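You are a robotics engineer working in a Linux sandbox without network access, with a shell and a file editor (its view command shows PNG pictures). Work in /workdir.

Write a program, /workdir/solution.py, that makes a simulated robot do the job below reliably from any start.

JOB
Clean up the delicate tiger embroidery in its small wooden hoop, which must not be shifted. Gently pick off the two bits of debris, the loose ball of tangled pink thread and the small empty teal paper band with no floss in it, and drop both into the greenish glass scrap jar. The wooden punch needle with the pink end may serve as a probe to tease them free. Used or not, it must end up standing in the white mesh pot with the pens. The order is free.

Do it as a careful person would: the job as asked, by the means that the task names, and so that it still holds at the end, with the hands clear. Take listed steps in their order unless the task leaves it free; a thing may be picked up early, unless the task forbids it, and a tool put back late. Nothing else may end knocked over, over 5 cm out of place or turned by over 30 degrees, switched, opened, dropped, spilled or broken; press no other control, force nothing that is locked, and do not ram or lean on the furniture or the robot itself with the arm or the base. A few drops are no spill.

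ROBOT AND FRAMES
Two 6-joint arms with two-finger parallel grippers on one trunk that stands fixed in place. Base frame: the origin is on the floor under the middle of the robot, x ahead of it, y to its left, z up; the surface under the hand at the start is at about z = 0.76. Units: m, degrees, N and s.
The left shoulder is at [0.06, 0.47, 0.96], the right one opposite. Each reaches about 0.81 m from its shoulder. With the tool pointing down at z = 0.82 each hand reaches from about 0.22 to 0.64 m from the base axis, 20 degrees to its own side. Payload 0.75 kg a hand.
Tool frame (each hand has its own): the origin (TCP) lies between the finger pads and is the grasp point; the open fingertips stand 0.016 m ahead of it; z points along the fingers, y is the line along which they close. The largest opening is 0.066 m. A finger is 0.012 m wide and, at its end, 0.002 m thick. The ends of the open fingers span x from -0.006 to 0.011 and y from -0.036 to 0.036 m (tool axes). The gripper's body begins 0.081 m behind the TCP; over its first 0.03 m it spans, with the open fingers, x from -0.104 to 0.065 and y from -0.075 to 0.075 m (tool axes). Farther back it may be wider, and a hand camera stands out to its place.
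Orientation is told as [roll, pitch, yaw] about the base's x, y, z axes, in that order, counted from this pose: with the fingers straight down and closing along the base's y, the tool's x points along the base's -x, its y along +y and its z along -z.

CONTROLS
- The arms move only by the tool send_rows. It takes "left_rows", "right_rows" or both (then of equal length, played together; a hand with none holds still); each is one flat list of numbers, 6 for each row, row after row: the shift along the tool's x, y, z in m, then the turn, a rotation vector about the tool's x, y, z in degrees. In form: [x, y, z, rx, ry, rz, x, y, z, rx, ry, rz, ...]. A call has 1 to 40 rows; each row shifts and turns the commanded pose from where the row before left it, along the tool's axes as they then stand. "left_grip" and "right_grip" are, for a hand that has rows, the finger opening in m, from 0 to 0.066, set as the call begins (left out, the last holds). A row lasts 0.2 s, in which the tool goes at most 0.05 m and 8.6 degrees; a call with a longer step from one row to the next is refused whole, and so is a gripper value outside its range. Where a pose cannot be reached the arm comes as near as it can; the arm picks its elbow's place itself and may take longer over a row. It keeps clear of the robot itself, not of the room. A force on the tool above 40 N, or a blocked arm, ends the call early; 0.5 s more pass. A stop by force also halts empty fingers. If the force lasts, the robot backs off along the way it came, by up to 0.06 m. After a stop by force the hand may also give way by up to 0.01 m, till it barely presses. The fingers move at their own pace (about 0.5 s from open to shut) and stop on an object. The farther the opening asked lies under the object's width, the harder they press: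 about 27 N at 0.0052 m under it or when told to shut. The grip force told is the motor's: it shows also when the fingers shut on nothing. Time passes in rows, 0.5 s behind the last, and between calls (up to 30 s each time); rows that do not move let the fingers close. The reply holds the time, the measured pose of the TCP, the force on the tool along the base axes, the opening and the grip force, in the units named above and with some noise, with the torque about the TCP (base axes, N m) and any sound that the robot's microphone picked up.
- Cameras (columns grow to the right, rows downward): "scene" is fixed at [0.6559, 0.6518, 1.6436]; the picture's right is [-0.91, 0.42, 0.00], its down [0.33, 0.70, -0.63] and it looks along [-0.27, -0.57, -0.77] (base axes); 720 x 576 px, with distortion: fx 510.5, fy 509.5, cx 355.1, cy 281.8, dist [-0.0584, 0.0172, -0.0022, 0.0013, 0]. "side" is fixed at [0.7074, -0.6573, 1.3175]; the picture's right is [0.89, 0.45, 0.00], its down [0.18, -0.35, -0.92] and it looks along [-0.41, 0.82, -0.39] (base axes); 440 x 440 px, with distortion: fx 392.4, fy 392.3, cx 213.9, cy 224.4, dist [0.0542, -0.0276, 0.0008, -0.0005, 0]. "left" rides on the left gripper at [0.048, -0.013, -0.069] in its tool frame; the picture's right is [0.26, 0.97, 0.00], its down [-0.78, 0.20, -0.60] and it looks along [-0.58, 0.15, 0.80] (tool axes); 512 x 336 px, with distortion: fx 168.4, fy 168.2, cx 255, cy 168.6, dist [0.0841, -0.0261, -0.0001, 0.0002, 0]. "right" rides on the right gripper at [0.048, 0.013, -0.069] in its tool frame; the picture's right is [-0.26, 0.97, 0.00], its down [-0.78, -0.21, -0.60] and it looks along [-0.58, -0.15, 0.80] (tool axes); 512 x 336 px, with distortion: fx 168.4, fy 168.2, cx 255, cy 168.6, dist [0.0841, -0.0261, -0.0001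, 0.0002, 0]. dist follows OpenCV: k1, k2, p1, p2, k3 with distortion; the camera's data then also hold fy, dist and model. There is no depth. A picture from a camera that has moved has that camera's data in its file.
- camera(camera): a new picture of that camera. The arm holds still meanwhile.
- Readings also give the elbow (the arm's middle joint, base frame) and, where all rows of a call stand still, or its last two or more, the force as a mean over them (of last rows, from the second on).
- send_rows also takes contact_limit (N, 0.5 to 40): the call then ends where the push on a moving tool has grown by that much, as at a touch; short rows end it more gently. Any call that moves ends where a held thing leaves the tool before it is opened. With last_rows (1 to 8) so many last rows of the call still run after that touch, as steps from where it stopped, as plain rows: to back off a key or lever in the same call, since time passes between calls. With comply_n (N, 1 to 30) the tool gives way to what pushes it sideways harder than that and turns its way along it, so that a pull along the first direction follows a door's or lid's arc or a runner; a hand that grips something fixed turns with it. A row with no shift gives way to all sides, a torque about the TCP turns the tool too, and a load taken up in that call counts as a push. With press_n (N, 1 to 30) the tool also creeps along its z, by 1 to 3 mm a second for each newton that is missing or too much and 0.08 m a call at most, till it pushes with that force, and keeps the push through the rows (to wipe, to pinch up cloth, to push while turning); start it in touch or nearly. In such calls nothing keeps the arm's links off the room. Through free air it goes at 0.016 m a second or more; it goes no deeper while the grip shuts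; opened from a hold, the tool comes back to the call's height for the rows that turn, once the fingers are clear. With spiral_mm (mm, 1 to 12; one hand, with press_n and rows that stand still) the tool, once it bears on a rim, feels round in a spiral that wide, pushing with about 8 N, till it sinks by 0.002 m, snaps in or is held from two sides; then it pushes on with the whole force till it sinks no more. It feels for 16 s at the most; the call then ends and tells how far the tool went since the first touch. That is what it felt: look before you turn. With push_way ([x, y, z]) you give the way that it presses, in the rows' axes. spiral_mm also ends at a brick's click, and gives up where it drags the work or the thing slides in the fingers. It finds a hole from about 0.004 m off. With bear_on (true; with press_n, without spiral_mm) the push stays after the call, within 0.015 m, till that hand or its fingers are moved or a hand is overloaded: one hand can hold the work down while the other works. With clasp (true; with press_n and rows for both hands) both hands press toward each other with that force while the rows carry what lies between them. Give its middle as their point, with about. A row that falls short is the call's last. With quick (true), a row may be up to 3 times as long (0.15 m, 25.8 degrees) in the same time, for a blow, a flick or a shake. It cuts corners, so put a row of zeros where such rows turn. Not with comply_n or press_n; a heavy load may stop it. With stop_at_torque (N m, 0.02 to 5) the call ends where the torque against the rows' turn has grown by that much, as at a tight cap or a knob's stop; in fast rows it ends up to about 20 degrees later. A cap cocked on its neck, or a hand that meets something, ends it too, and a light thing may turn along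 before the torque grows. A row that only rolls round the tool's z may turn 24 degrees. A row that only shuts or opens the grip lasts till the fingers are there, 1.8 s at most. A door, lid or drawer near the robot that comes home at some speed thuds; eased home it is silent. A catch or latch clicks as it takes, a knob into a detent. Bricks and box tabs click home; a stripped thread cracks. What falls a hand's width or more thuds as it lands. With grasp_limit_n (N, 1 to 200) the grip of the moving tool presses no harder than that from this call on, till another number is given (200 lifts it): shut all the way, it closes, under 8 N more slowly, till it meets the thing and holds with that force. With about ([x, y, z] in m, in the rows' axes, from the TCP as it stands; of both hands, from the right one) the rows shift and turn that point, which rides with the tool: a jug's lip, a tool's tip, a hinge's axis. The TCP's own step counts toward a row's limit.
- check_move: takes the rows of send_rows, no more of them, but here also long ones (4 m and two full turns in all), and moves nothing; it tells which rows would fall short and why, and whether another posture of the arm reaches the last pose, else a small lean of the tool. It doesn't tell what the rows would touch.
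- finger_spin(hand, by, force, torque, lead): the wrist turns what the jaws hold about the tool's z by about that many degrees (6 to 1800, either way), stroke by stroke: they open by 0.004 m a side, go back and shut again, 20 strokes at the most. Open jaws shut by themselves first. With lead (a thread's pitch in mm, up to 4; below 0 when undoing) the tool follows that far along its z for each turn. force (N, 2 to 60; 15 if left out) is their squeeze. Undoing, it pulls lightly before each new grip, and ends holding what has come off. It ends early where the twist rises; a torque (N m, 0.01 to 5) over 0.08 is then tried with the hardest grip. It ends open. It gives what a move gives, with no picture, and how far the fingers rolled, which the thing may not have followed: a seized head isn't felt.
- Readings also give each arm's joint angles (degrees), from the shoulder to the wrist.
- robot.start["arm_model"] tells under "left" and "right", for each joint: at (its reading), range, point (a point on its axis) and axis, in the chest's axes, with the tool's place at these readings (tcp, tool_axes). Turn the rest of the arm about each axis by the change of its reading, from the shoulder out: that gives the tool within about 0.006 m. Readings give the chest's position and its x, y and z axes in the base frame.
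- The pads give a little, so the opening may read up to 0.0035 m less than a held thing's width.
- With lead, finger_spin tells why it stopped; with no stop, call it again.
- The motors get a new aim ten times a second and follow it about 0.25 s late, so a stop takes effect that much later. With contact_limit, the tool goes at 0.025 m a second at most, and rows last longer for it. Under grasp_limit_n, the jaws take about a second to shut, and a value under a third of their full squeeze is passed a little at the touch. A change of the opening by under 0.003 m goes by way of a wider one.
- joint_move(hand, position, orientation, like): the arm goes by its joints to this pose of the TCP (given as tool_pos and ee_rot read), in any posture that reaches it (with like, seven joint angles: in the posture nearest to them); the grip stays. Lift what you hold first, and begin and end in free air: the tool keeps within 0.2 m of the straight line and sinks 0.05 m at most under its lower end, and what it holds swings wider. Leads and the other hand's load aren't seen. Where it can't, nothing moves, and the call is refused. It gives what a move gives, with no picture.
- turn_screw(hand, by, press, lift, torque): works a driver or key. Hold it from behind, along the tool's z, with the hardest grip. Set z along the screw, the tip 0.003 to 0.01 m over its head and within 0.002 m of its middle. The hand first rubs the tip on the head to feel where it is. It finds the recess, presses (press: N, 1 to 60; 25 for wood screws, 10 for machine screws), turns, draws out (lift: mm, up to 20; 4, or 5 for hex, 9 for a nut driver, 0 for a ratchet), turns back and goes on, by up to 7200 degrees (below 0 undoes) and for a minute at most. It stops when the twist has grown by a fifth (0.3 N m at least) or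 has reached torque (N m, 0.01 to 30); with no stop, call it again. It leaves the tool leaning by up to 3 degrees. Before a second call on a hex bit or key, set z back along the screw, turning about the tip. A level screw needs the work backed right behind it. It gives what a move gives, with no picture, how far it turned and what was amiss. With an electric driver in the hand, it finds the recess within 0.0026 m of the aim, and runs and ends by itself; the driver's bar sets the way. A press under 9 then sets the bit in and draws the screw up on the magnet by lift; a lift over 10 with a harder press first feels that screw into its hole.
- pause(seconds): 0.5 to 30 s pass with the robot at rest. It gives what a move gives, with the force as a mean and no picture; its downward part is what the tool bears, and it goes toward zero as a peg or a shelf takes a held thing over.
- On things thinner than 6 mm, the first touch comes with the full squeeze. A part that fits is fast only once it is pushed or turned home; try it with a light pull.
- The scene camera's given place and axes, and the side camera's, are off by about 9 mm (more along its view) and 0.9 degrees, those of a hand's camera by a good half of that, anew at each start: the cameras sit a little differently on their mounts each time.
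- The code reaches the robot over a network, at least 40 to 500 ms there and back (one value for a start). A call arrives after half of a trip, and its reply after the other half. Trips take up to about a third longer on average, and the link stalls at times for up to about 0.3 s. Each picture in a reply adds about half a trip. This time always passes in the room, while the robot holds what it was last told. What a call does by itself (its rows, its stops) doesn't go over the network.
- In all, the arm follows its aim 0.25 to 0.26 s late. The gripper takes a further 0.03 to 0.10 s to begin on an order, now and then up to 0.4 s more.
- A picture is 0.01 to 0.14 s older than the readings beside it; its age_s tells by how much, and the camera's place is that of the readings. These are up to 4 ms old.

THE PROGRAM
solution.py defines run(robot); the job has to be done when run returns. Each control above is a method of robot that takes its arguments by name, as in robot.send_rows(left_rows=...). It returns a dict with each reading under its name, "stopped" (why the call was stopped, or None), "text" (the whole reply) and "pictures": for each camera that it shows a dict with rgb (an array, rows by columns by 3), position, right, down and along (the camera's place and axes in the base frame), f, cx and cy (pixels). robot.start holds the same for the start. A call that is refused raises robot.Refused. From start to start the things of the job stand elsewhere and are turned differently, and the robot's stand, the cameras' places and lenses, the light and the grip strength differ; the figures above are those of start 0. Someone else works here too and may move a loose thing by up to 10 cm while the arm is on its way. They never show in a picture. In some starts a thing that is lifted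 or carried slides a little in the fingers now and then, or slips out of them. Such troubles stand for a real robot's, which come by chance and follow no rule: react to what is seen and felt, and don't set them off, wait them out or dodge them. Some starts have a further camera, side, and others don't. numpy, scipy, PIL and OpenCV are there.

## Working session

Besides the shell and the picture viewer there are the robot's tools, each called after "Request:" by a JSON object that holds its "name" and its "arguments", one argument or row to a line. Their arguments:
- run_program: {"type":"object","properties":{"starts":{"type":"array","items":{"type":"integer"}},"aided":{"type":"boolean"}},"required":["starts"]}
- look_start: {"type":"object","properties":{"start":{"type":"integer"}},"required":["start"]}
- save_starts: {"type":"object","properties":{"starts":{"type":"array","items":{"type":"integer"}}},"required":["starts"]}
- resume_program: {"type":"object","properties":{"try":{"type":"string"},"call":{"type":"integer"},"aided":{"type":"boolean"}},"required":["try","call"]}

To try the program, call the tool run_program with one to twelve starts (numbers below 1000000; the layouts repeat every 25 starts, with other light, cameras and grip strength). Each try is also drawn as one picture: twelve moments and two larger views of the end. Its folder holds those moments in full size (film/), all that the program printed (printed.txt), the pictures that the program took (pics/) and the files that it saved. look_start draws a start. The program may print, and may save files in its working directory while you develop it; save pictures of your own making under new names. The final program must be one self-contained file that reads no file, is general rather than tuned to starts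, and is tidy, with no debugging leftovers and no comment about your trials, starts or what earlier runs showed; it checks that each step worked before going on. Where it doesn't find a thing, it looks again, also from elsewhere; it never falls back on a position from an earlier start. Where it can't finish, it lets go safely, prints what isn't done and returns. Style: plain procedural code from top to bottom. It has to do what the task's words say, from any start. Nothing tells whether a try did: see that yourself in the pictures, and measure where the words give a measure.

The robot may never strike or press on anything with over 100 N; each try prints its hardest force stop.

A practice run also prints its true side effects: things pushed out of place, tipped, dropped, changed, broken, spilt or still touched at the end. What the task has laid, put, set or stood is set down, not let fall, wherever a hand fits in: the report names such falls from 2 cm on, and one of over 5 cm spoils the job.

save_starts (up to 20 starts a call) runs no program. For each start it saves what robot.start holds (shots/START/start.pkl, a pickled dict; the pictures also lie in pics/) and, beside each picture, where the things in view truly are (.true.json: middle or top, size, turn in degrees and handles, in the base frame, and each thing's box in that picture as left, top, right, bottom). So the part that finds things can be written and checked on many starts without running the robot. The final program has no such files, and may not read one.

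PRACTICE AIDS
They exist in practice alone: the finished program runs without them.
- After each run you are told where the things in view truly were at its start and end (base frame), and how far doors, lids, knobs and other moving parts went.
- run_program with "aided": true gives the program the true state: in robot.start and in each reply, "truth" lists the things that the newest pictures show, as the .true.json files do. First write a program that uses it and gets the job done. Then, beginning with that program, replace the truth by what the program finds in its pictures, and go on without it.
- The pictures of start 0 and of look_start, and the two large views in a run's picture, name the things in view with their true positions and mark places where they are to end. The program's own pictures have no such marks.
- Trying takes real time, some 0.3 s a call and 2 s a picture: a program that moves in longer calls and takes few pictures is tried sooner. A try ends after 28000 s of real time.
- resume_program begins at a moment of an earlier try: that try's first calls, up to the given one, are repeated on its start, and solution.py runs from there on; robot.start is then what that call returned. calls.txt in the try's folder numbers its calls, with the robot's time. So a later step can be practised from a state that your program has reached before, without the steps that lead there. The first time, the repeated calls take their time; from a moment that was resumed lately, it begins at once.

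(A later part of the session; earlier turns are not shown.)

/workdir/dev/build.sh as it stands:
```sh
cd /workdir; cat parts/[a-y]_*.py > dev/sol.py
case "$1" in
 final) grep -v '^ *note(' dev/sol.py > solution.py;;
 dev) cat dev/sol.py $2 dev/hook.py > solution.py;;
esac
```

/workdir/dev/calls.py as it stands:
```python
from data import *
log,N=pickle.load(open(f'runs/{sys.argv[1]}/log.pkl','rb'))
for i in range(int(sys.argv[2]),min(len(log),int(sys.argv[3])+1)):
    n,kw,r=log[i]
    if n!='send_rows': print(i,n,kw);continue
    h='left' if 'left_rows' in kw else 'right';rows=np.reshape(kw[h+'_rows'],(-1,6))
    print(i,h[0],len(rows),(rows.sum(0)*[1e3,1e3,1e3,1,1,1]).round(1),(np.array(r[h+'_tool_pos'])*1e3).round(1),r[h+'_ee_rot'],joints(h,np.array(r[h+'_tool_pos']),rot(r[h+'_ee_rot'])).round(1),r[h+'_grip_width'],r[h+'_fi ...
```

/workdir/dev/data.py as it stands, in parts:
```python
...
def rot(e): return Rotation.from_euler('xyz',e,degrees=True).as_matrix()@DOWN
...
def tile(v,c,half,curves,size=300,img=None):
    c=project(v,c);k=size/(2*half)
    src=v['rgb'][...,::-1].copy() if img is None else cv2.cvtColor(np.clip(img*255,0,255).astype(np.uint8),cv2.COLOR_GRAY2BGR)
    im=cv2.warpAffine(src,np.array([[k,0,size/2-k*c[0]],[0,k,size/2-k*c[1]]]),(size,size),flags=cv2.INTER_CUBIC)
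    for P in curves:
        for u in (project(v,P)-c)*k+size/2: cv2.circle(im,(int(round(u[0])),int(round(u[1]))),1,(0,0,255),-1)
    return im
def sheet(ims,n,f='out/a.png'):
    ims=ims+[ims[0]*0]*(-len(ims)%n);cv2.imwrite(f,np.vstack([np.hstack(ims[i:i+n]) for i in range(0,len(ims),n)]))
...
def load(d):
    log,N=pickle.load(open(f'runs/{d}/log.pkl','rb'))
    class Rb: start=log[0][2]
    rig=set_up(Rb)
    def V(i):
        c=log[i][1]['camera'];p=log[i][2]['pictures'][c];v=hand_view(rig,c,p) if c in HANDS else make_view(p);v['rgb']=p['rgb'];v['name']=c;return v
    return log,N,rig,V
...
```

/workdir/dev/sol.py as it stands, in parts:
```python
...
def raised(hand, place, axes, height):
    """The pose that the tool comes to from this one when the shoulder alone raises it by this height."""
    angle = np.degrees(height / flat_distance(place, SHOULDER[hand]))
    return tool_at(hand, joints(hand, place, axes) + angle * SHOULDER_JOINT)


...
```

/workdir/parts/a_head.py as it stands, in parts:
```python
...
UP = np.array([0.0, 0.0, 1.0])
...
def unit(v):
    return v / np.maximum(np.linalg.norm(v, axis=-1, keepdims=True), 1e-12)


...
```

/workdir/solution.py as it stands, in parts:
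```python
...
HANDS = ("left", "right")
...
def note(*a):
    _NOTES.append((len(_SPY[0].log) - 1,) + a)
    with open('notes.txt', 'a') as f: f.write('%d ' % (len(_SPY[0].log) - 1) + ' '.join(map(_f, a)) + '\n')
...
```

```bash
cd /workdir; python3 dev/calls.py 050_start75542 6 50 2>&1 | cut -c1-220; ls runs/050_start75542 runs/050_start75542/pics | head -60; cat dev/t43.py; cat dev/data.py
```

```text
6 l 5 [23.4 -0.9 33.4  0.1 -0.  -0. ] [586.1 323.4 921.4] [0.2, -30.0, -15.9] [-15.6  56.1  79.5   0.1  36.6   0.2] 0.066 0.0 [1.8, -0.6, 6.9] 
7 camera {'camera': 'left'}
8 l 2 [-6.8  1.3 -8.4 -0.1 -1.  -0.1] [586.1 323.4 921.1] [0.2, -30.0, -15.9] [-15.6  56.   79.5   0.1  36.5   0.2] 0.066 0.1 [-2.4, -0.2, -2.7] 
9 l 2 [0. 0. 0. 0. 0. 0.] [586.6 323.6 920.8] [0.4, -30.3, -16.0] [-15.6  56.1  79.7   0.3  36.1   0.1] 0.038 0.0 [11.0, -2.5, 2.0] 
10 l 5 [-26.4   0.3 -42.4  -0.   -1.   -0. ] [584.7 323.5 955.5] [0.2, -29.8, -16.0] [-15.6  58.5  76.3   0.   42.4   0.3] 0.038 0.0 [1.1, 0.2, -8.4] 
11 l 17 [-42.9  32.4  43.2  15.7   5.8  49.1] [654.8 312.7 958.9] [7.2, -22.0, -69.6] [-10.   33.9  31.6 -15.4  75.   59.9] 0.038 0.0 [-20.8, 3.5, -3.9] 
12 l 9 [ 32.6  -2.7 107.5   0.5   0.5  -0.1] [668.4 307.9 849.7] [6.8, -21.7, -69.3] [-10.3  25.8  37.2 -16.7  62.2  63.4] 0.038 0.1 [5.5, -0.5, 5.0] 
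13 camera {'camera': 'left'}
14 l 9 [26.4 -6.7 30.3  2.7  0.5  5.5] [661.5 317.5 814.3] [6.2, -20.7, -75.6] [ -9.1  23.2  38.7 -18.6  61.4  72.5] 0.038 0.1 [3.0, -0.5, 5.4] 
15 camera {'camera': 'left'}
16 l 4 [-0.3 -6.6  7.1  0.6  0.2  0.1] [657.4 316.  806. ] [5.4, -20.3, -75.3] [ -9.3  22.9  39.6 -18.5  61.   72.3] 0.038 0.1 [-1.8, 0.8, 4.9] 
17 camera {'camera': 'left'}
18 l 2 [ 0.1  1.7 -1.9 -0.2  0.  -0.1] [657.4 315.9 805.4] [5.3, -20.3, -75.3] [ -9.3  22.8  39.4 -18.5  61.1  72.3] 0.038 0.0 [-9.8, 1.7, 2.7] 
19 l 2 [ 1.3 -0.9  2.6  0.2  0.1 -0.1] [657.2 315.9 803.4] [5.2, -20.2, -75.3] [ -9.3  22.5  39.4 -18.5  61.1  72.3] 0.038 0.1 [0.7, -0.1, 4.9] 
20 l 2 [ 1.3 -0.9  2.6  0.2  0.1 -0.1] [657.3 316.2 801.4] [5.4, -20.2, -75.3] [ -9.3  22.5  39.7 -18.5  60.5  72.4] 0.038 0.1 [5.2, -0.8, 4.5] 
21 l 2 [ 1.  -0.7  1.9  0.2  0.1 -0.1] [656.7 316.8 799.6] [5.3, -20.0, -75.2] [ -9.3  22.4  39.9 -18.3  60.4  72.4] 0.038 0.0 [-3.8, 1.7, 4.4] 
22 l 2 [ 0.6 -0.4  1.1  0.1  0.1 -0. ] [655.9 316.5 798.4] [5.1, -20.0, -75.2] [ -9.3  22.4  40.  -18.4  60.4  72.4] 0.038 0.1 [0.8, 0.3, 5.2] 
23 l 2 [ 0.4 -0.3  0.7  0.1  0.  -0. ] [655.7 316.1 797.3] [5.0, -20.1, -75.2] [ -9.3  22.2  40.  -18.6  60.4  72.5] 0.038 0.1 [-1.7, 0.2, 4.4] 
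24 camera {'camera': 'left'}
25 l 2 [ 1.3 -1.   2.6  0.2  0.1 -0.1] [654.8 316.9 793.9] [4.7, -19.8, -75.1] [ -9.3  21.9  39.9 -18.4  60.5  72.5] 0.038 0.1 [1.3, 0.6, 4.1] 
26 l 2 [ 1.3 -0.9  2.6  0.2  0.1 -0.1] [654.1 316.3 791.4] [4.5, -19.9, -75.1] [ -9.3  21.7  40.  -18.6  60.4  72.6] 0.038 0.2 [4.6, -0.8, 4.9] 
27 l 2 [ 0.7 -0.5  1.5  0.1  0.1 -0. ] [653.5 317.1 788.8] [4.3, -19.7, -75.0] [ -9.3  21.5  40.  -18.5  60.4  72.6] 0.038 0.0 [-9.4, 1.5, 4.9] 
28 l 2 [-4.3  3.  -8.5 -0.8 -0.4  0.2] [652.7 317.  786.9] [4.0, -19.6, -74.7] [ -9.3  21.3  40.  -18.4  60.4  72.3] 0.038 0.0 [-1.3, 0.8, -0.6] 
29 pause {'seconds': 0.8}
30 l 2 [0. 0. 0. 0. 0. 0.] [652.2 316.9 787. ] [3.9, -19.5, -74.7] [ -9.3  21.3  40.1 -18.4  60.5  72.3] 0.0216 0.7 [-16.4, 3.2, -0.1] 
31 l 7 [ -9.6   6.8 -19.1  -1.7  -0.9   0.6] [652.9 316.2 791.5] [4.0, -19.8, -74.9] [ -9.3  21.6  39.8 -18.6  60.9  72.4] 0.0211 1.5 [15.3, -2.7, -8.2] 
32 camera {'camera': 'left'}
33 l 7 [ -5.3   3.7 -10.6  -1.   -0.5   0.3] [656.2 315.9 802.2] [5.1, -20.2, -75.3] [ -9.3  22.6  39.8 -18.6  60.9  72.5] 0.0211 1.5 [13.4, -2.1, -6.9] 
34 camera {'camera': 'left'}
35 l 7 [ -5.3   3.8 -10.5  -1.   -0.5   0.3] [660.9 315.4 816.5] [6.6, -20.7, -75.6] [ -9.3  23.8  39.5 -18.4  60.8  72.2] 0.0211 1.5 [25.3, -4.9, -6.0] 
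36 camera {'camera': 'left'}
37 l 7 [ -5.3   3.8 -10.4  -0.9  -0.5   0.3] [662.2 315.4 825.6] [7.1, -20.9, -75.9] [ -9.3  24.5  39.2 -18.3  61.3  72.2] 0.0211 1.1 [4.2, -0.6, -8.2] 
38 camera {'camera': 'left'}
39 l 7 [ -5.2   3.7 -10.4  -0.9  -0.5   0.3] [665.1 314.5 839. ] [8.4, -21.4, -76.4] [ -9.4  25.8  39.2 -18.3  61.2  72.2] 0.0211 0.7 [15.8, -2.5, -5.3] 
40 camera {'camera': 'left'}
41 l 7 [ -5.2   3.7 -10.4  -0.9  -0.5   0.3] [667.4 314.2 852.2] [9.7, -21.9, -76.8] [ -9.4  27.1  39.5 -18.3  60.9  72.2] 0.0211 1.5 [16.7, -3.2, -5.6] 
42 camera {'camera': 'left'}
43 l 7 [ -5.2   3.7 -10.3  -0.9  -0.5   0.3] [669.  314.  864.2] [10.7, -22.3, -77.2] [ -9.3  28.2  39.5 -18.3  61.   72.2] 0.0211 1.8 [15.5, -3.2, -5.0] 
44 camera {'camera': 'left'}
45 l 9 [ -8.6   6.1 -17.2  -1.6  -0.8   0.5] [671.5 314.4 885.5] [12.7, -23.1, -78.0] [ -9.2  30.4  39.9 -18.5  60.8  72.4] 0.0211 1.4 [27.2, -4.9, -2.6] 
46 l 6 [-27.7  11.6 -68.9  -0.1   0.1   0. ] [667.2 314.4 956.2] [12.4, -23.2, -78.1] [ -9.2  33.2  31.6 -17.3  71.7  68.9] 0.0211 1.5 [-0.1, -1.0, -7.7] 
47 l 19 [  -4.1 -314.     0.     5.5   24.   -33.5] [395.9 151.9 961.5] [1.2, -0.6, -43.0] [-44.   57.2  67.9   1.2  78.7  -1.2] 0.0209 1.5 [14.1, -12.0, -0.7] 
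48 camera {'camera': 'left'}
49 l 6 [12.5  6.3 77.4  1.5  1.9 -0.4] [389.8 163.8 902.4] [0.2, -0.2, -42.6] [-43.   56.1  77.9   0.2  68.   -0.4] 0.0209 1.9 [1.2, -2.3, 7.2] 
50 camera {'camera': 'left'}
runs/050_start75542:
calls.txt
film
film.png
log.pkl
notes.txt
pics
printed.txt
solution.py

runs/050_start75542/pics:
000_left.json
000_left.png
000_right.json
000_right.png
000_scene.json
000_scene.png
000_side.json
000_side.png
004_scene.json
004_scene.png
005_side.json
005_side.png
009_left.json
009_left.png
017_left.json
017_left.png
020_left.json
020_left.png
022_left.json
022_left.png
030_left.json
030_left.png
041_left.json
041_left.png
043_left.json
043_left.png
046_left.json
046_left.png
048_left.json
048_left.png
051_left.json
051_left.png
053_left.json
053_left.png
056_left.json
056_left.png
061_left.json
061_left.png
064_left.json
064_left.png
066_left.json
066_left.png
075_left.json
075_left.png
080_left.json
080_left.png
087_left.json
087_left.png
090_left.json
from data import *
log,N=pickle.load(open(f'runs/{sys.argv[1]}/log.pkl','rb'))
last={}
for i,l in enumerate(log):
    for t in l[2].get('truth',[]):
        if t['name'] in('tiger embroidery hoop','hoop thumb screw'):
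            s=str([t.get(k) for k in('centre','yaw','tilt','now')])
            if s!=last.get(t['name']): print(i,t['name'],s); last[t['name']]=s
import sys; sys.path.insert(0,'dev')
import pickle,json,glob,numpy as np,cv2,time
np.set_printoptions(suppress=True,linewidth=200,precision=4)
from sol import *
DOWN=np.diag([-1.,1,-1])
def rot(e): return Rotation.from_euler('xyz',e,degrees=True).as_matrix()@DOWN
def truth(th):
    T={}
    for t in th:
        if t['name']!='thread tangle' or t['centre'][2]>.776: T[t['name']]=np.array(t['centre'])
    N={'hoop':'tiger embroidery hoop','jar':'scrap jar','pot':'pen pot','needle':'punch needle','band':'empty skein band','tangle':'thread tangle'}
    T={k:T[v] for k,v in N.items()};T['hoop']=T['hoop']-[.004,0,0];return T
def mounts(st):
    M={}
    for h in HANDS:
        v=make_view(st['pictures'][h]);R=rot(st[h+'_ee_rot']);p=np.array(st[h+'_tool_pos'])
        v['place'],v['axes']=R.T@(v['place']-p),R.T@v['axes'];M[h]=((v['place'],v['axes']),find_mount(v,st[h+'_grip_width']))
    return M
def hview(p,h,M):
    v=make_view(p)
    if h in M:
        (gp,gR),(tp,tR)=M[h];R=v['axes']@gR.T;t=v['place']-R@gp;v['place'],v['axes']=t+R@tp,R@tR;v['slack']=.07;v['tool']=(t,R)
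    v['rgb']=p['rgb'];return v
def shots(n=range(40)):
    for s in n:
        st=pickle.load(open(f'shots/{s}/start.pkl','rb'))
        yield s,st,truth(sum([json.load(open(f'shots/{s}/pics/000_{c}.true.json'))['things'] for c in st['pictures']],[]))
def logs():
    for f in sorted(glob.glob('runs/006*/log.pkl')):
        log,_=pickle.load(open(f,'rb'));st=log[0][1];M=mounts(st)
        yield f[9:16],truth(st['truth']),[(t,c,hview(p,c,M)) for t,r,l in log[1:] for c,p in r['pictures'].items()]
def tile(v,c,half,curves,size=300,img=None):
    c=project(v,c);k=size/(2*half)
    src=v['rgb'][...,::-1].copy() if img is None else cv2.cvtColor(np.clip(img*255,0,255).astype(np.uint8),cv2.COLOR_GRAY2BGR)
    im=cv2.warpAffine(src,np.array([[k,0,size/2-k*c[0]],[0,k,size/2-k*c[1]]]),(size,size),flags=cv2.INTER_CUBIC)
    for P in curves:
        for u in (project(v,P)-c)*k+size/2: cv2.circle(im,(int(round(u[0])),int(round(u[1]))),1,(0,0,255),-1)
    return im
def sheet(ims,n,f='out/a.png'):
    ims=ims+[ims[0]*0]*(-len(ims)%n);cv2.imwrite(f,np.vstack([np.hstack(ims[i:i+n]) for i in range(0,len(ims),n)]))
def rings_of(r,name):
    vals=np.r_[r['foot'],Rotation.from_matrix(swing(UP,r['up'])).as_rotvec()[:2]]
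    return [ring(vals,*c[:2])[0][::3] for c in ROUND[name][4]]
import sol
sol.note=lambda *a:None
def load(d):
    log,N=pickle.load(open(f'runs/{d}/log.pkl','rb'))
    class Rb: start=log[0][2]
    rig=set_up(Rb)
    def V(i):
        c=log[i][1]['camera'];p=log[i][2]['pictures'][c];v=hand_view(rig,c,p) if c in HANDS else make_view(p);v['rgb']=p['rgb'];v['name']=c;return v
    return log,N,rig,V
def outline(v,end,way):
    at=np.linspace(0,.128,33);r=np.interp(at,NEEDLE_AT,NEEDLE_RADIUS);ac=unit(np.cross(way,end-v['place']))
    return [end+at[:,None]*way+s*r[:,None]*ac for s in(1,-1)]
```

```bash
cd /workdir; cat > dev/t60.py <<'E'
from data import *
log,N,rig,V=load(sys.argv[1])
ims=[]
for i in map(int,sys.argv[2:]):
    v=V(i); ims.append(cv2.resize(v['rgb'][...,::-1],None,fx=1.5,fy=1.5,interpolation=cv2.INTER_CUBIC))
sheet(ims,2)
E
python3 dev/t60.py 050_start75542 15 24 32 36; grep -n -E "^(down|shut|eased|off|lift)" runs/050_start75542/notes.txt | head -20 | cut -c1-220
```

```text
(no output)
```

View /workdir/out/a.png

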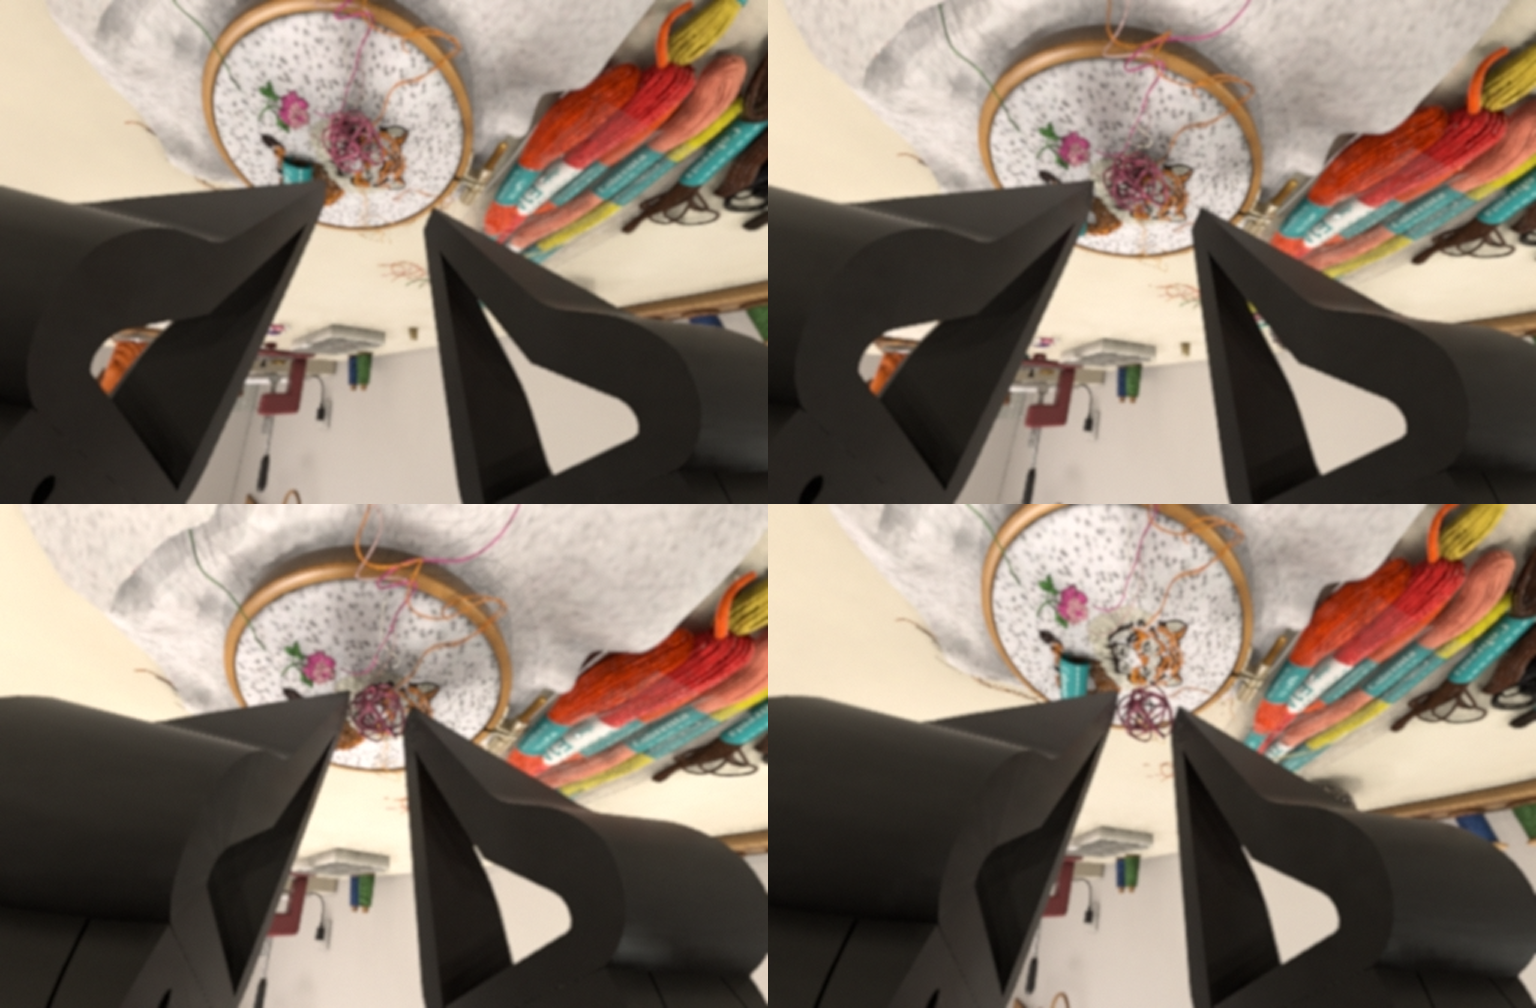

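```bash
cd /workdir; ls runs | cut -d_ -f1 | uniq -c | tail -15; head -c 2500 runs/050_start75542/notes.txt; echo; cat dev/rep.py | head -50
```

```text
      1 034
      1 035
      1 036
      6 037
      1 038
      6 039
      4 040
      4 041
      6 042
      5 044
      4 045
      4 046
      4 047
      8 048
     10 050
4 locate hoop {foot:[0.673 0.2988 0.7662] up:[-0.0025 0.0007 1] rating:1}
4 locate jar {foot:[0.3948 0.1529 0.7686] up:[-0.008 0.0056 1] rating:0.8358}
4 locate pot {foot:[0.3621 -0.1496 0.7748] up:[-0.0016 0.003 1] rating:0.8327}
13 off 0.065 0.06351 [-0.0008 -0.0078 0.0009] [6.8 -21.7 -69.3] [-10.3 25.83 37.19 -16.67 62.19 63.38]
15 off 0.024 0.02627 [0.0026 0.0025 0.0002] [6.2 -20.7 -75.6] [-9.061 23.21 38.72 -18.56 61.38 72.48]
17 off 0.024 0.01794 [0.0007 0.0008 0.0001] [5.4 -20.3 -75.3] [-9.298 22.89 39.6 -18.49 60.97 72.32]
24 off 0.024 0.009264 [0.0011 0.001 0.0001] [5 -20.1 -75.2] [-9.323 22.25 39.98 -18.57 60.39 72.54]
29 eased True -0.001036
29 down thread tangle 0.001764 [-9.326 21.32 40.03 -18.44 60.42 72.32]
30 shut thread tangle 0.001764 0.0216 0.7
32 lift 0.0045 ([0.0021 0.0016 -0.0001] 0.05938 0.6333) 0.0211
34 lift 0.0152 ([0.0021 0.0025 -0.0002] 0.07825 0.7333) 0.0211
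36 lift 0.0295 ([0.0022 0.0037 -0.0003] 0.05477 0.7333) 0.0211
38 lift 0.0386 ([0.0023 0.0045 -0.0002] 0.1245 0.6667) 0.0211
40 lift 0.052 ([0.0024 0.0056 -0.0005] 0.3047 0.7111) 0.0211
42 lift 0.0652 ([0.0025 0.007 -0.0009] 0.449 0.7) 0.0211
44 lift 0.0772 ([0.0025 0.0079 -0.001] 0.472 0.6556) 0.0211
52 jar [0.0014 0.0041 0.0012] 0.5761
59 in jar thread tangle 92 0.8451 [-0.0336 0.0251 0.2534]
69 off 0.065 0.06137 [-0.0027 -0.0139 0.0008] [1.4 -23.4 15.4] [-23.85 24.54 34.41 17.55 63.58 -45.1]
71 off 0.024 0.02183 [0.0014 0.0008 0.0002] [4 -22.9 14.3] [-23 23.37 39.75 19.82 59.01 -46.21]
79 off 0.024 0.009044 [0.0015 0.0002 0.0001] [4.6 -21.9 13.8] [-23 22.21 39.75 19.58 58.89 -45.88]
84 eased True 0.002944
87 eased True 0.001844
90 eased True -0.001256
92 eased True 0.0002436
92 down paper band 0.003044 [-22.94 21.29 39.5 19.66 59.32 -45.9]
93 shut paper band 0.005844 0.0259 5.9
95 lift 0.0069 ([-0.0003 0.0004 -0.0001] 0.03919 0.7) 0.0259
97 lift 0.0212 ([-0.0003 0.0022 -0.0004] 0.2439 0.8) 0.0259
99 lift 0.0333 ([-0.0006 0.0033 -0.0001] 0.2168 0.8444) 0.0259
101 lift 0.0429 ([-0.0008 0.0044 -0.0001] 0.158 0.7778) 0.0259
103 lift 0.0584 ([-0.0012 0.006 0] 0.2136 0.8111) 0.0259
105 lift 0.0654 ([-0.0014 0.0065 0.0003] 0.2445 0.8444) 0.0259
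107 lift 0.0794 ([-0.0016 0.0082 0.0002] 0.4332 0.7556) 0.0259
122 in jar paper band 0 0.8509 [-0.0372 0.0225 0.2516]
124 in jar paper band 0 0.7444 [-0.012 -0.0106 0.2461]
124 candidate {name:paper band foot:[0.815 0.453 0.76] way:[1 0 0] up:[0 0 1] area:0.000248} False
124 candidate {name:paper band foot:[0.787 0.448 0.76] way:[-0.7071
import sys,glob,pickle,numpy as np
np.set_printoptions(suppress=True,linewidth=200,precision=1)
for f in sorted(glob.glob('runs/%s*/log.pkl'%sys.argv[1])):
    log,N=pickle.load(open(f,'rb')); out=[]; lift=[]
    def flush():
        if lift: out.append('lift(tilt %.1f miss %d)'%(max([l[1] for l in lift if l]+[0]),sum(l is None for l in lift))); lift.clear()
    nl=0
    for n in N:
        k=n[1]
        if k=='lift': lift.append(n[3]); continue
        flush()
        if k=='off': nl+=1
        if k=='shut' and isinstance(n[2],str): out.append('%s[%d] gap %.1f w %.1f'%(n[2].split()[1],nl,n[3]*1e3,n[4]*1e3)); nl=0
        elif k=='shut': out.append('needle[%d] w %.1f'%(nl,n[3]*1e3)); nl=0
        if k=='touch': out.append('TOUCH(%.1f %.1fN %.1f)'%(n[2]*1e3,n[3],n[4]*1e3))
        if k=='high': out.append('HIGH %.1f'%(n[3]*1e3))
        if k=='eased': out.append('e%.1f'%(n[3]*1e3))
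        if k=='in jar': out.append('jar:%d'%n[3])
        if k=='hand': out.append('\n     '+str(n[2]))
        if k=='in hand': out.append('held %s slope %.0f'%(n[2]['end'][[0,2]]*1e3,np.degrees(n[2]['way'][2])) if n[2] else 'NOT HELD')
        if k=='_plan': P=n[2:]
        if k=='plan': out.append('plan %s gap %.1f free %.1f %s'%(n[2][1][:2]*1e3,P[0]*1e3,P[1]*1e3,P[2]) if n[2] else 'NO PLAN')
        if k=='held': out.append('r%.2f'%np.sort(n[2]['rating'])[-2])
        if k=='stage': out.append('st%.0f/%.1f'%(n[3]*1e3,n[4]*1e3))
        if k=='in': out.append('in %s'%(n[2]*1e3))
        if k=='standing': out.append('stand %.2f'%n[2])
        if k=='candidate' and n[3]: out.append('cand %s %s'%(n[2]['foot'][:2]*1e3,n[3]))
    th=''
    if 'truth' in log[0][2]:
        tops=[t['top_z'] for l in log for t in l[2].get('truth',[]) if t['name']=='parked thread']; th='thread top %d'%(max(tops+[0])*1e3-773)
    print(f[9:-8],th,'|',' '.join(out))
```

```bash
cd /workdir; cat > dev/t61.py <<'E'
from data import *
np.set_printoptions(precision=1)
for f in sorted(glob.glob('runs/0[345]*/log.pkl')):
    if int(f[5:8])<37: continue
    log,N=pickle.load(open(f,'rb'))
    if 'truth' not in log[0][2]: continue
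    def tr(i,name):
        for j in range(i,-1,-1):
            for t in log[j][2].get('truth',[]):
                if t['name']==name and (name!='thread tangle' or t['centre'][2]>.776): return np.array(t['centre'])
    off=None
    for k,n in enumerate(N):
        if n[1]=='off': off=n
        if n[1]=='shut' and isinstance(n[2],str) and off is not None and 'tangle' in n[2]:
            i=n[0]; r=log[i][2]; R=rot(r['left_ee_rot']); p=np.array(r['left_tool_pos'])
            r0=log[off[0]][2]; R0=rot(r0['left_ee_rot']); p0=np.array(r0['left_tool_pos'])
            land=raised('left',p0,R0,-off[3])[0]; aim=land-off[4]
            e=(p-aim); y=unit(R[:,1]*[1,1,0]); x=np.cross(y,UP)
            lift=next((m for m in N[k+1:k+2] if m[1]=='lift' and m[3]),None)
            sh=lift[3][0] if lift else np.full(3,np.nan)
            try: ts=(tr(min(i+16,len(log)-1),'tiger embroidery hoop')-tr(off[0],'tiger embroidery hoop'))[:2]*1e3
            except Exception: ts=None
            print(f[5:-8].ljust(16),'gap %4.1f w %4.1f'%(n[3]*1e3,n[4]*1e3),'err y %5.1f x %5.1f'%(e@y*1e3,e@x*1e3),'seen shift y %5.1f x %5.1f'%(sh@y*1e3,sh@x*1e3),'true',ts)
E
python3 dev/t61.py
```

```text
Traceback (most recent call last):
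  File "/workdir/dev/t61.py", line 16, in <module>
    r0=log[off[0]][2]; R0=rot(r0['left_ee_rot']); p0=np.array(r0['left_tool_pos'])
                              ~~^^^^^^^^^^^^^^^
KeyError: 'left_ee_rot'
```

```bash
cd /workdir; sed -i "s/r0=log\[off\[0\]\]\[2\];/r0=next(log[j][2] for j in range(off[0],-1,-1) if 'left_ee_rot' in log[j][2]);/" dev/t61.py; python3 dev/t61.py
```

```text
037_start10      gap  3.1 w 22.6 err y   1.1 x  -0.7 seen shift y  -1.7 x  -0.9 true [-2.  0.]
037_start20      gap  2.6 w 20.6 err y   0.4 x   0.3 seen shift y  -0.2 x  -0.6 true [0. 0.]
037_start21      gap  2.2 w 20.4 err y   2.5 x   0.9 seen shift y   nan x   nan true [0. 0.]
037_start22      gap  4.4 w 20.6 err y  -0.5 x   3.4 seen shift y  -3.0 x  -2.2 true [-4.  1.]
037_start23      gap  3.1 w 19.3 err y   0.7 x   2.0 seen shift y  -1.5 x  -0.4 true [-2.  0.]
037_start24      gap  1.2 w 22.1 err y   0.2 x   2.6 seen shift y   0.3 x   0.4 true [0. 0.]
039_start10      gap  4.0 w 22.5 err y  -0.0 x   0.5 seen shift y   0.0 x  -0.4 true [ 0. -1.]
039_start10      gap  0.5 w 21.6 err y   0.5 x   0.3 seen shift y   4.6 x  -0.2 true [4. 2.]
039_start10      gap  3.4 w 24.1 err y  -1.4 x  -2.1 seen shift y   1.1 x   0.7 true [4. 3.]
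039_start10      gap  0.8 w 20.1 err y   1.4 x   0.4 seen shift y   0.1 x  -0.5 true [-1.  0.]
039_start17      gap  2.9 w 21.1 err y   1.8 x  -0.4 seen shift y  -0.5 x   0.6 true [0. 0.]
039_start17      gap  5.7 w 20.9 err y   3.4 x  -0.8 seen shift y  -0.0 x  -0.3 true [0. 0.]
039_start17      gap  3.1 w 23.9 err y   0.9 x  -3.6 seen shift y  -0.2 x   0.8 true [-1.  0.]
039_start17      gap  2.2 w 21.3 err y  -1.6 x   0.8 seen shift y  -0.4 x   1.1 true [0. 0.]
039_start21      gap  1.0 w 21.0 err y  -4.4 x  -0.4 seen shift y   1.4 x   0.6 true [1. 0.]
039_start22      gap  4.1 w 21.2 err y  -1.1 x   0.8 seen shift y  -0.4 x  -0.8 true [0. 0.]
039_start22      gap  2.6 w 20.9 err y   0.0 x   2.6 seen shift y  -0.1 x  -0.3 true [0. 0.]
039_start22      gap  4.3 w 21.6 err y  -0.7 x   0.9 seen shift y  -0.1 x  -0.2 true [0. 0.]
039_start22      gap  2.8 w 21.0 err y  -0.2 x   2.2 seen shift y   0.1 x  -0.4 true [0. 0.]
039_start3       gap  4.1 w 25.2 err y  -1.2 x  -1.5 seen shift y   0.4 x   0.1 true [0. 0.]
039_start3       gap  1.9 w 21.1 err y   2.1 x   1.6 seen shift y  -0.1 x  -0.1 true [0. 0.]
039_start3       gap  2.9 w 21.4 err y  -0.3 x   0.4 seen shift y  -0.1 x   0.1 true [0. 0.]
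039_start3       gap  4.7 w 21.6 err y   2.6 x   0.4 seen shift y  -0.2 x   0.3 true [0. 0.]
039_start9       gap  3.1 w 22.9 err y  -0.9 x   1.7 seen shift y   0.2 x   0.1 true [0. 0.]
039_start9       gap  3.2 w 20.0 err y   0.1 x   0.4 seen shift y  -0.2 x   0.4 true [0. 0.]
039_start9       gap  0.2 w 21.5 err y  -1.5 x   2.0 seen shift y  -1.3 x  -1.2 true [-2.  0.]
039_start9       gap  1.7 w 21.5 err y  -0.4 x   0.9 seen shift y  -0.1 x  -0.5 true [0. 0.]
040_start10      gap  3.5 w 22.6 err y   0.8 x   0.3 seen shift y  -0.8 x  -0.3 true [0. 0.]
040_start10      gap  3.1 w 21.0 err y   2.3 x   1.4 seen shift y   0.1 x  -0.4 true [0. 0.]
040_start10      gap  0.8 w 23.5 err y  -0.7 x   1.0 seen shift y  -0.0 x  -0.3 true [0. 0.]
040_start10      gap  1.2 w 24.1 err y   0.1 x  -0.6 seen shift y  -0.1 x  -0.3 true [0. 0.]
040_start17      gap  4.5 w 21.0 err y   1.2 x   0.1 seen shift y  -1.5 x  -1.8 true [0. 0.]
040_start17      gap  6.1 w 21.4 err y   3.7 x   0.7 seen shift y  -1.1 x  -1.8 true [0. 0.]
040_start21      gap  4.8 w 22.3 err y   0.8 x  -0.5 seen shift y  -0.3 x  -0.0 true [0. 0.]
040_start21      gap  4.7 w 20.6 err y  -0.3 x  -0.2 seen shift y  -0.8 x  -2.0 true [1. 0.]
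040_start21      gap  0.7 w 21.1 err y  -0.4 x  -2.6 seen shift y  -0.5 x  -0.1 true [-1.  0.]
040_start9       gap  3.2 w 21.4 err y   2.3 x   1.8 seen shift y   0.5 x  -0.1 true [0. 0.]
040_start9       gap  2.2 w 21.5 err y   0.7 x   0.5 seen shift y   0.1 x  -0.6 true [-1.  1.]
040_start9       gap  3.7 w 22.9 err y  -0.1 x   2.3 seen shift y   0.3 x   0.2 true [1. 0.]
040_start9       gap  1.3 w 20.4 err y  -1.9 x  -1.0 seen shift y  -0.2 x  -0.2 true [-1.  0.]
041_start10      gap  1.1 w 23.8 err y  -0.4 x   0.2 seen shift y  -0.4 x  -0.0 true [0. 0.]
041_start10      gap  1.8 w 23.3 err y   0.3 x   0.4 seen shift y   0.4 x   0.2 true [0. 0.]
041_start10      gap  3.0 w 19.8 err y  -0.3 x   0.7 seen shift y  -0.0 x  -0.3 true [0. 0.]
041_start10      gap  2.7 w 22.1 err y   0.0 x   0.5 seen shift y  -0.0 x  -0.2 true [-1.  0.]
041_start17      gap  1.6 w 17.8 err y  -0.6 x  -0.7 seen shift y   3.7 x   1.2 true [4. 1.]
041_start17      gap  2.8 w 18.6 err y   1.8 x   5.2 seen shift y  -0.6 x   0.5 true [-1.  0.]
041_start17      gap  2.3 w 17.8 err y   2.1 x   1.7 seen shift y  -0.4 x   0.6 true [0. 0.]
041_start17      gap  1.3 w 15.9 err y   1.7 x  -0.1 seen shift y   1.1 x  -0.7 true [1. 1.]
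041_start21      gap  2.7 w 22.4 err y   1.7 x   0.2 seen shift y   0.2 x   0.1 true [0. 0.]
041_start21      gap  3.7 w 14.3 err y   1.2 x   1.3 seen shift y  -0.0 x  -0.2 true [0. 0.]
041_start21      gap  3.7 w 18.0 err y   0.8 x   1.8 seen shift y  -0.1 x  -0.1 true [0. 0.]
041_start21      gap  2.7 w 19.7 err y   0.0 x   0.3 seen shift y  -0.1 x   0.0 true [0. 0.]
041_start9       gap  3.5 w 21.9 err y  -0.7 x  -0.4 seen shift y  -0.1 x   0.2 true [0. 0.]
041_start9       gap  3.3 w 21.2 err y   0.6 x   0.5 seen shift y   0.2 x  -0.0 true [0. 0.]
041_start9       gap  2.0 w 21.7 err y   0.3 x  -0.2 seen shift y   0.5 x  -0.5 true [0. 0.]
041_start9       gap  3.8 w 22.8 err y   1.9 x   2.5 seen shift y   0.0 x   0.8 true [0. 1.]
042_start35      gap -0.1 w 23.9 err y   1.6 x   0.2 seen shift y   0.3 x   0.2 true [0. 0.]
042_start37      gap  3.2 w 22.2 err y   0.6 x  -1.0 seen shift y  -0.3 x   0.3 true [0. 0.]
042_start38      gap  1.9 w 21.3 err y   0.0 x  -1.2 seen shift y   1.0 x   0.2 true [1. 0.]
042_start39      gap  2.8 w 23.5 err y   1.2 x  -0.8 seen shift y  -0.1 x   0.0 true [0. 0.]
042_start42      gap  3.7 w 18.5 err y   1.5 x  -0.2 seen shift y  -0.0 x   0.0 true [0. 0.]
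042_start46      gap  4.1 w 19.3 err y   2.2 x   1.2 seen shift y   0.0 x  -0.2 true [0. 0.]
044_start50      gap  2.9 w 22.1 err y  -0.5 x  -2.0 seen shift y   0.0 x   0.2 true [0. 0.]
044_start52      gap  1.4 w 21.8 err y  -2.2 x   0.8 seen shift y  -0.2 x  -0.3 true [0. 0.]
044_start54      gap  2.6 w 22.3 err y   0.5 x  -0.8 seen shift y  -0.1 x   0.0 true [0. 0.]
044_start67      gap  2.9 w 21.8 err y  -1.4 x  -1.4 seen shift y  -0.1 x   0.2 true [0. 0.]
044_start71      gap  2.1 w 22.1 err y   1.2 x  -2.0 seen shift y   0.2 x   0.1 true [0. 0.]
045_start51      gap  6.4 w 20.1 err y   1.9 x   1.9 seen shift y  -0.0 x   0.4 true [0. 0.]
045_start53      gap  3.2 w 22.1 err y   0.3 x   0.1 seen shift y   0.1 x  -0.0 true [0. 0.]
045_start55      gap  3.2 w 22.4 err y   0.7 x   1.7 seen shift y   0.2 x   0.3 true [-1.  1.]
045_start92      gap  3.6 w 20.8 err y   2.0 x  -0.6 seen shift y  -0.4 x  -0.1 true [0. 0.]
046_start56      gap  2.1 w 23.6 err y  -2.1 x  -1.5 seen shift y  -0.2 x   0.2 true [0. 0.]
046_start57      gap  1.3 w 19.8 err y  -0.7 x  -1.0 seen shift y  -0.5 x  -0.4 true [-1.  1.]
046_start58      gap  2.0 w 23.6 err y   1.1 x  -0.7 seen shift y   2.2 x   0.3 true [2. 1.]
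046_start58      gap  2.0 w 20.2 err y   0.9 x  -1.3 seen shift y   nan x   nan true [0. 0.]
046_start92      gap  1.8 w 21.3 err y  -1.3 x  -1.5 seen shift y  -0.2 x   0.6 true [0. 0.]
047_start56      gap  2.0 w 21.8 err y  -0.6 x  -0.3 seen shift y   0.7 x  -1.5 true [-1.  1.]
047_start56      gap  1.4 w 20.1 err y  -1.6 x  -0.6 seen shift y   nan x   nan true [0. 0.]
047_start57      gap  3.0 w 20.1 err y   2.8 x   1.3 seen shift y   0.0 x   0.2 true [0. 0.]
047_start57      gap  0.8 w 21.2 err y  -0.1 x   0.1 seen shift y   nan x   nan true [0. 0.]
047_start58      gap  4.7 w 23.7 err y   1.6 x  -0.5 seen shift y  -0.1 x  -0.0 true [0. 0.]
047_start58      gap  2.3 w 21.5 err y  -0.2 x  -1.2 seen shift y  -0.4 x  -0.6 true [0. 0.]
047_start92      gap  1.4 w 22.2 err y   1.6 x  -2.3 seen shift y  -0.5 x   0.1 true [0. 0.]
047_start92      gap  1.7 w 17.4 err y   2.8 x  -1.4 seen shift y   nan x   nan true [0. 0.]
050_start100     gap  2.1 w 22.9 err y  -0.0 x  -0.3 seen shift y   0.4 x   0.0 true [0. 0.]
050_start1924    gap  2.5 w 22.0 err y  -0.3 x  -1.4 seen shift y   0.2 x  -0.4 true [0. 0.]
050_start20027   gap  3.7 w 20.6 err y  -0.0 x  -1.0 seen shift y  -0.1 x  -0.2 true [-1.  0.]
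050_start306     gap  0.9 w 23.9 err y  -0.8 x  -1.9 seen shift y   1.2 x   0.2 true [1. 1.]
050_start31130   gap  4.9 w 23.5 err y   0.7 x   1.4 seen shift y   0.2 x   0.1 true [0. 0.]
050_start42233   gap  3.4 w 23.7 err y  -0.0 x  -0.9 seen shift y   0.1 x   0.1 true [0. 0.]
050_start53336   gap  4.1 w 23.5 err y   0.4 x   0.9 seen shift y  -0.1 x  -0.1 true [0. 0.]
050_start64439   gap  2.2 w 21.0 err y   0.7 x  -1.4 seen shift y   0.1 x  -0.1 true [0. 0.]
050_start75542   gap  1.8 w 21.6 err y   0.5 x  -1.3 seen shift y   2.5 x  -0.9 true [2. 2.]
050_start86645   gap  3.2 w 21.5 err y   1.0 x   1.2 seen shift y  -0.2 x  -0.1 true [0. 0.]
```

```bash
cd /workdir; ls runs/050_start20027/film; sh dev/build.sh final; awk 'length>120' solution.py; python3 -c "import solution"; rm -rf __pycache__; grep -c "note(" solution.py; wc -l solution.py; cp -r parts dev/parts_v6; python3 - <<'E'
import pickle,sys
sys.path.insert(0,'dev')
from data import *
log,N,rig,V=load('050_start20027')
idx=[i for i,l in enumerate(log) if l[0]=='camera'][-4:]
print(idx,[log[i][1] for i in idx])
ims=[]
for i in idx:
    v=V(i); ims.append(tile(v,np.array([.355,-.1,.83]),70 if v['name'] in HANDS else 60,[],400))
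sheet(ims,4)
for l in log[::-1]:
    t=[t for t in l[2].get('truth',[]) if t['name'] in('punch needle','pen pot')]
    if t: print(t);break
E
```

```text
00_0s.png
01_24s.png
02_50s.png
03_68s.png
04_95s.png
05_123s.png
06_155s.png
07_197s.png
08_243s.png
09_286s.png
10_348s.png
11_396s.png
0
1204 solution.py
[195, 197, 198, 199] [{'camera': 'right'}, {'camera': 'right'}, {'camera': 'scene'}, {'camera': 'side'}]
[{'name': 'punch needle', 'centre': [0.362, -0.101, 0.819], 'size': [0.019, 0.019, 0.128], 'yaw': -138.0, 'tilt': 31, 'foot_top_z': [0.757, 0.881], 'handles': [[0.362, -0.096, 0.828]]}, {'name': 'pen pot', 'centre': [0.35, -0.1, 0.809], 'size': [0.08, 0.08, 0.098], 'yaw': -90.0, 'tilt': 0, 'foot_top_z': [0.76, 0.858]}]
```

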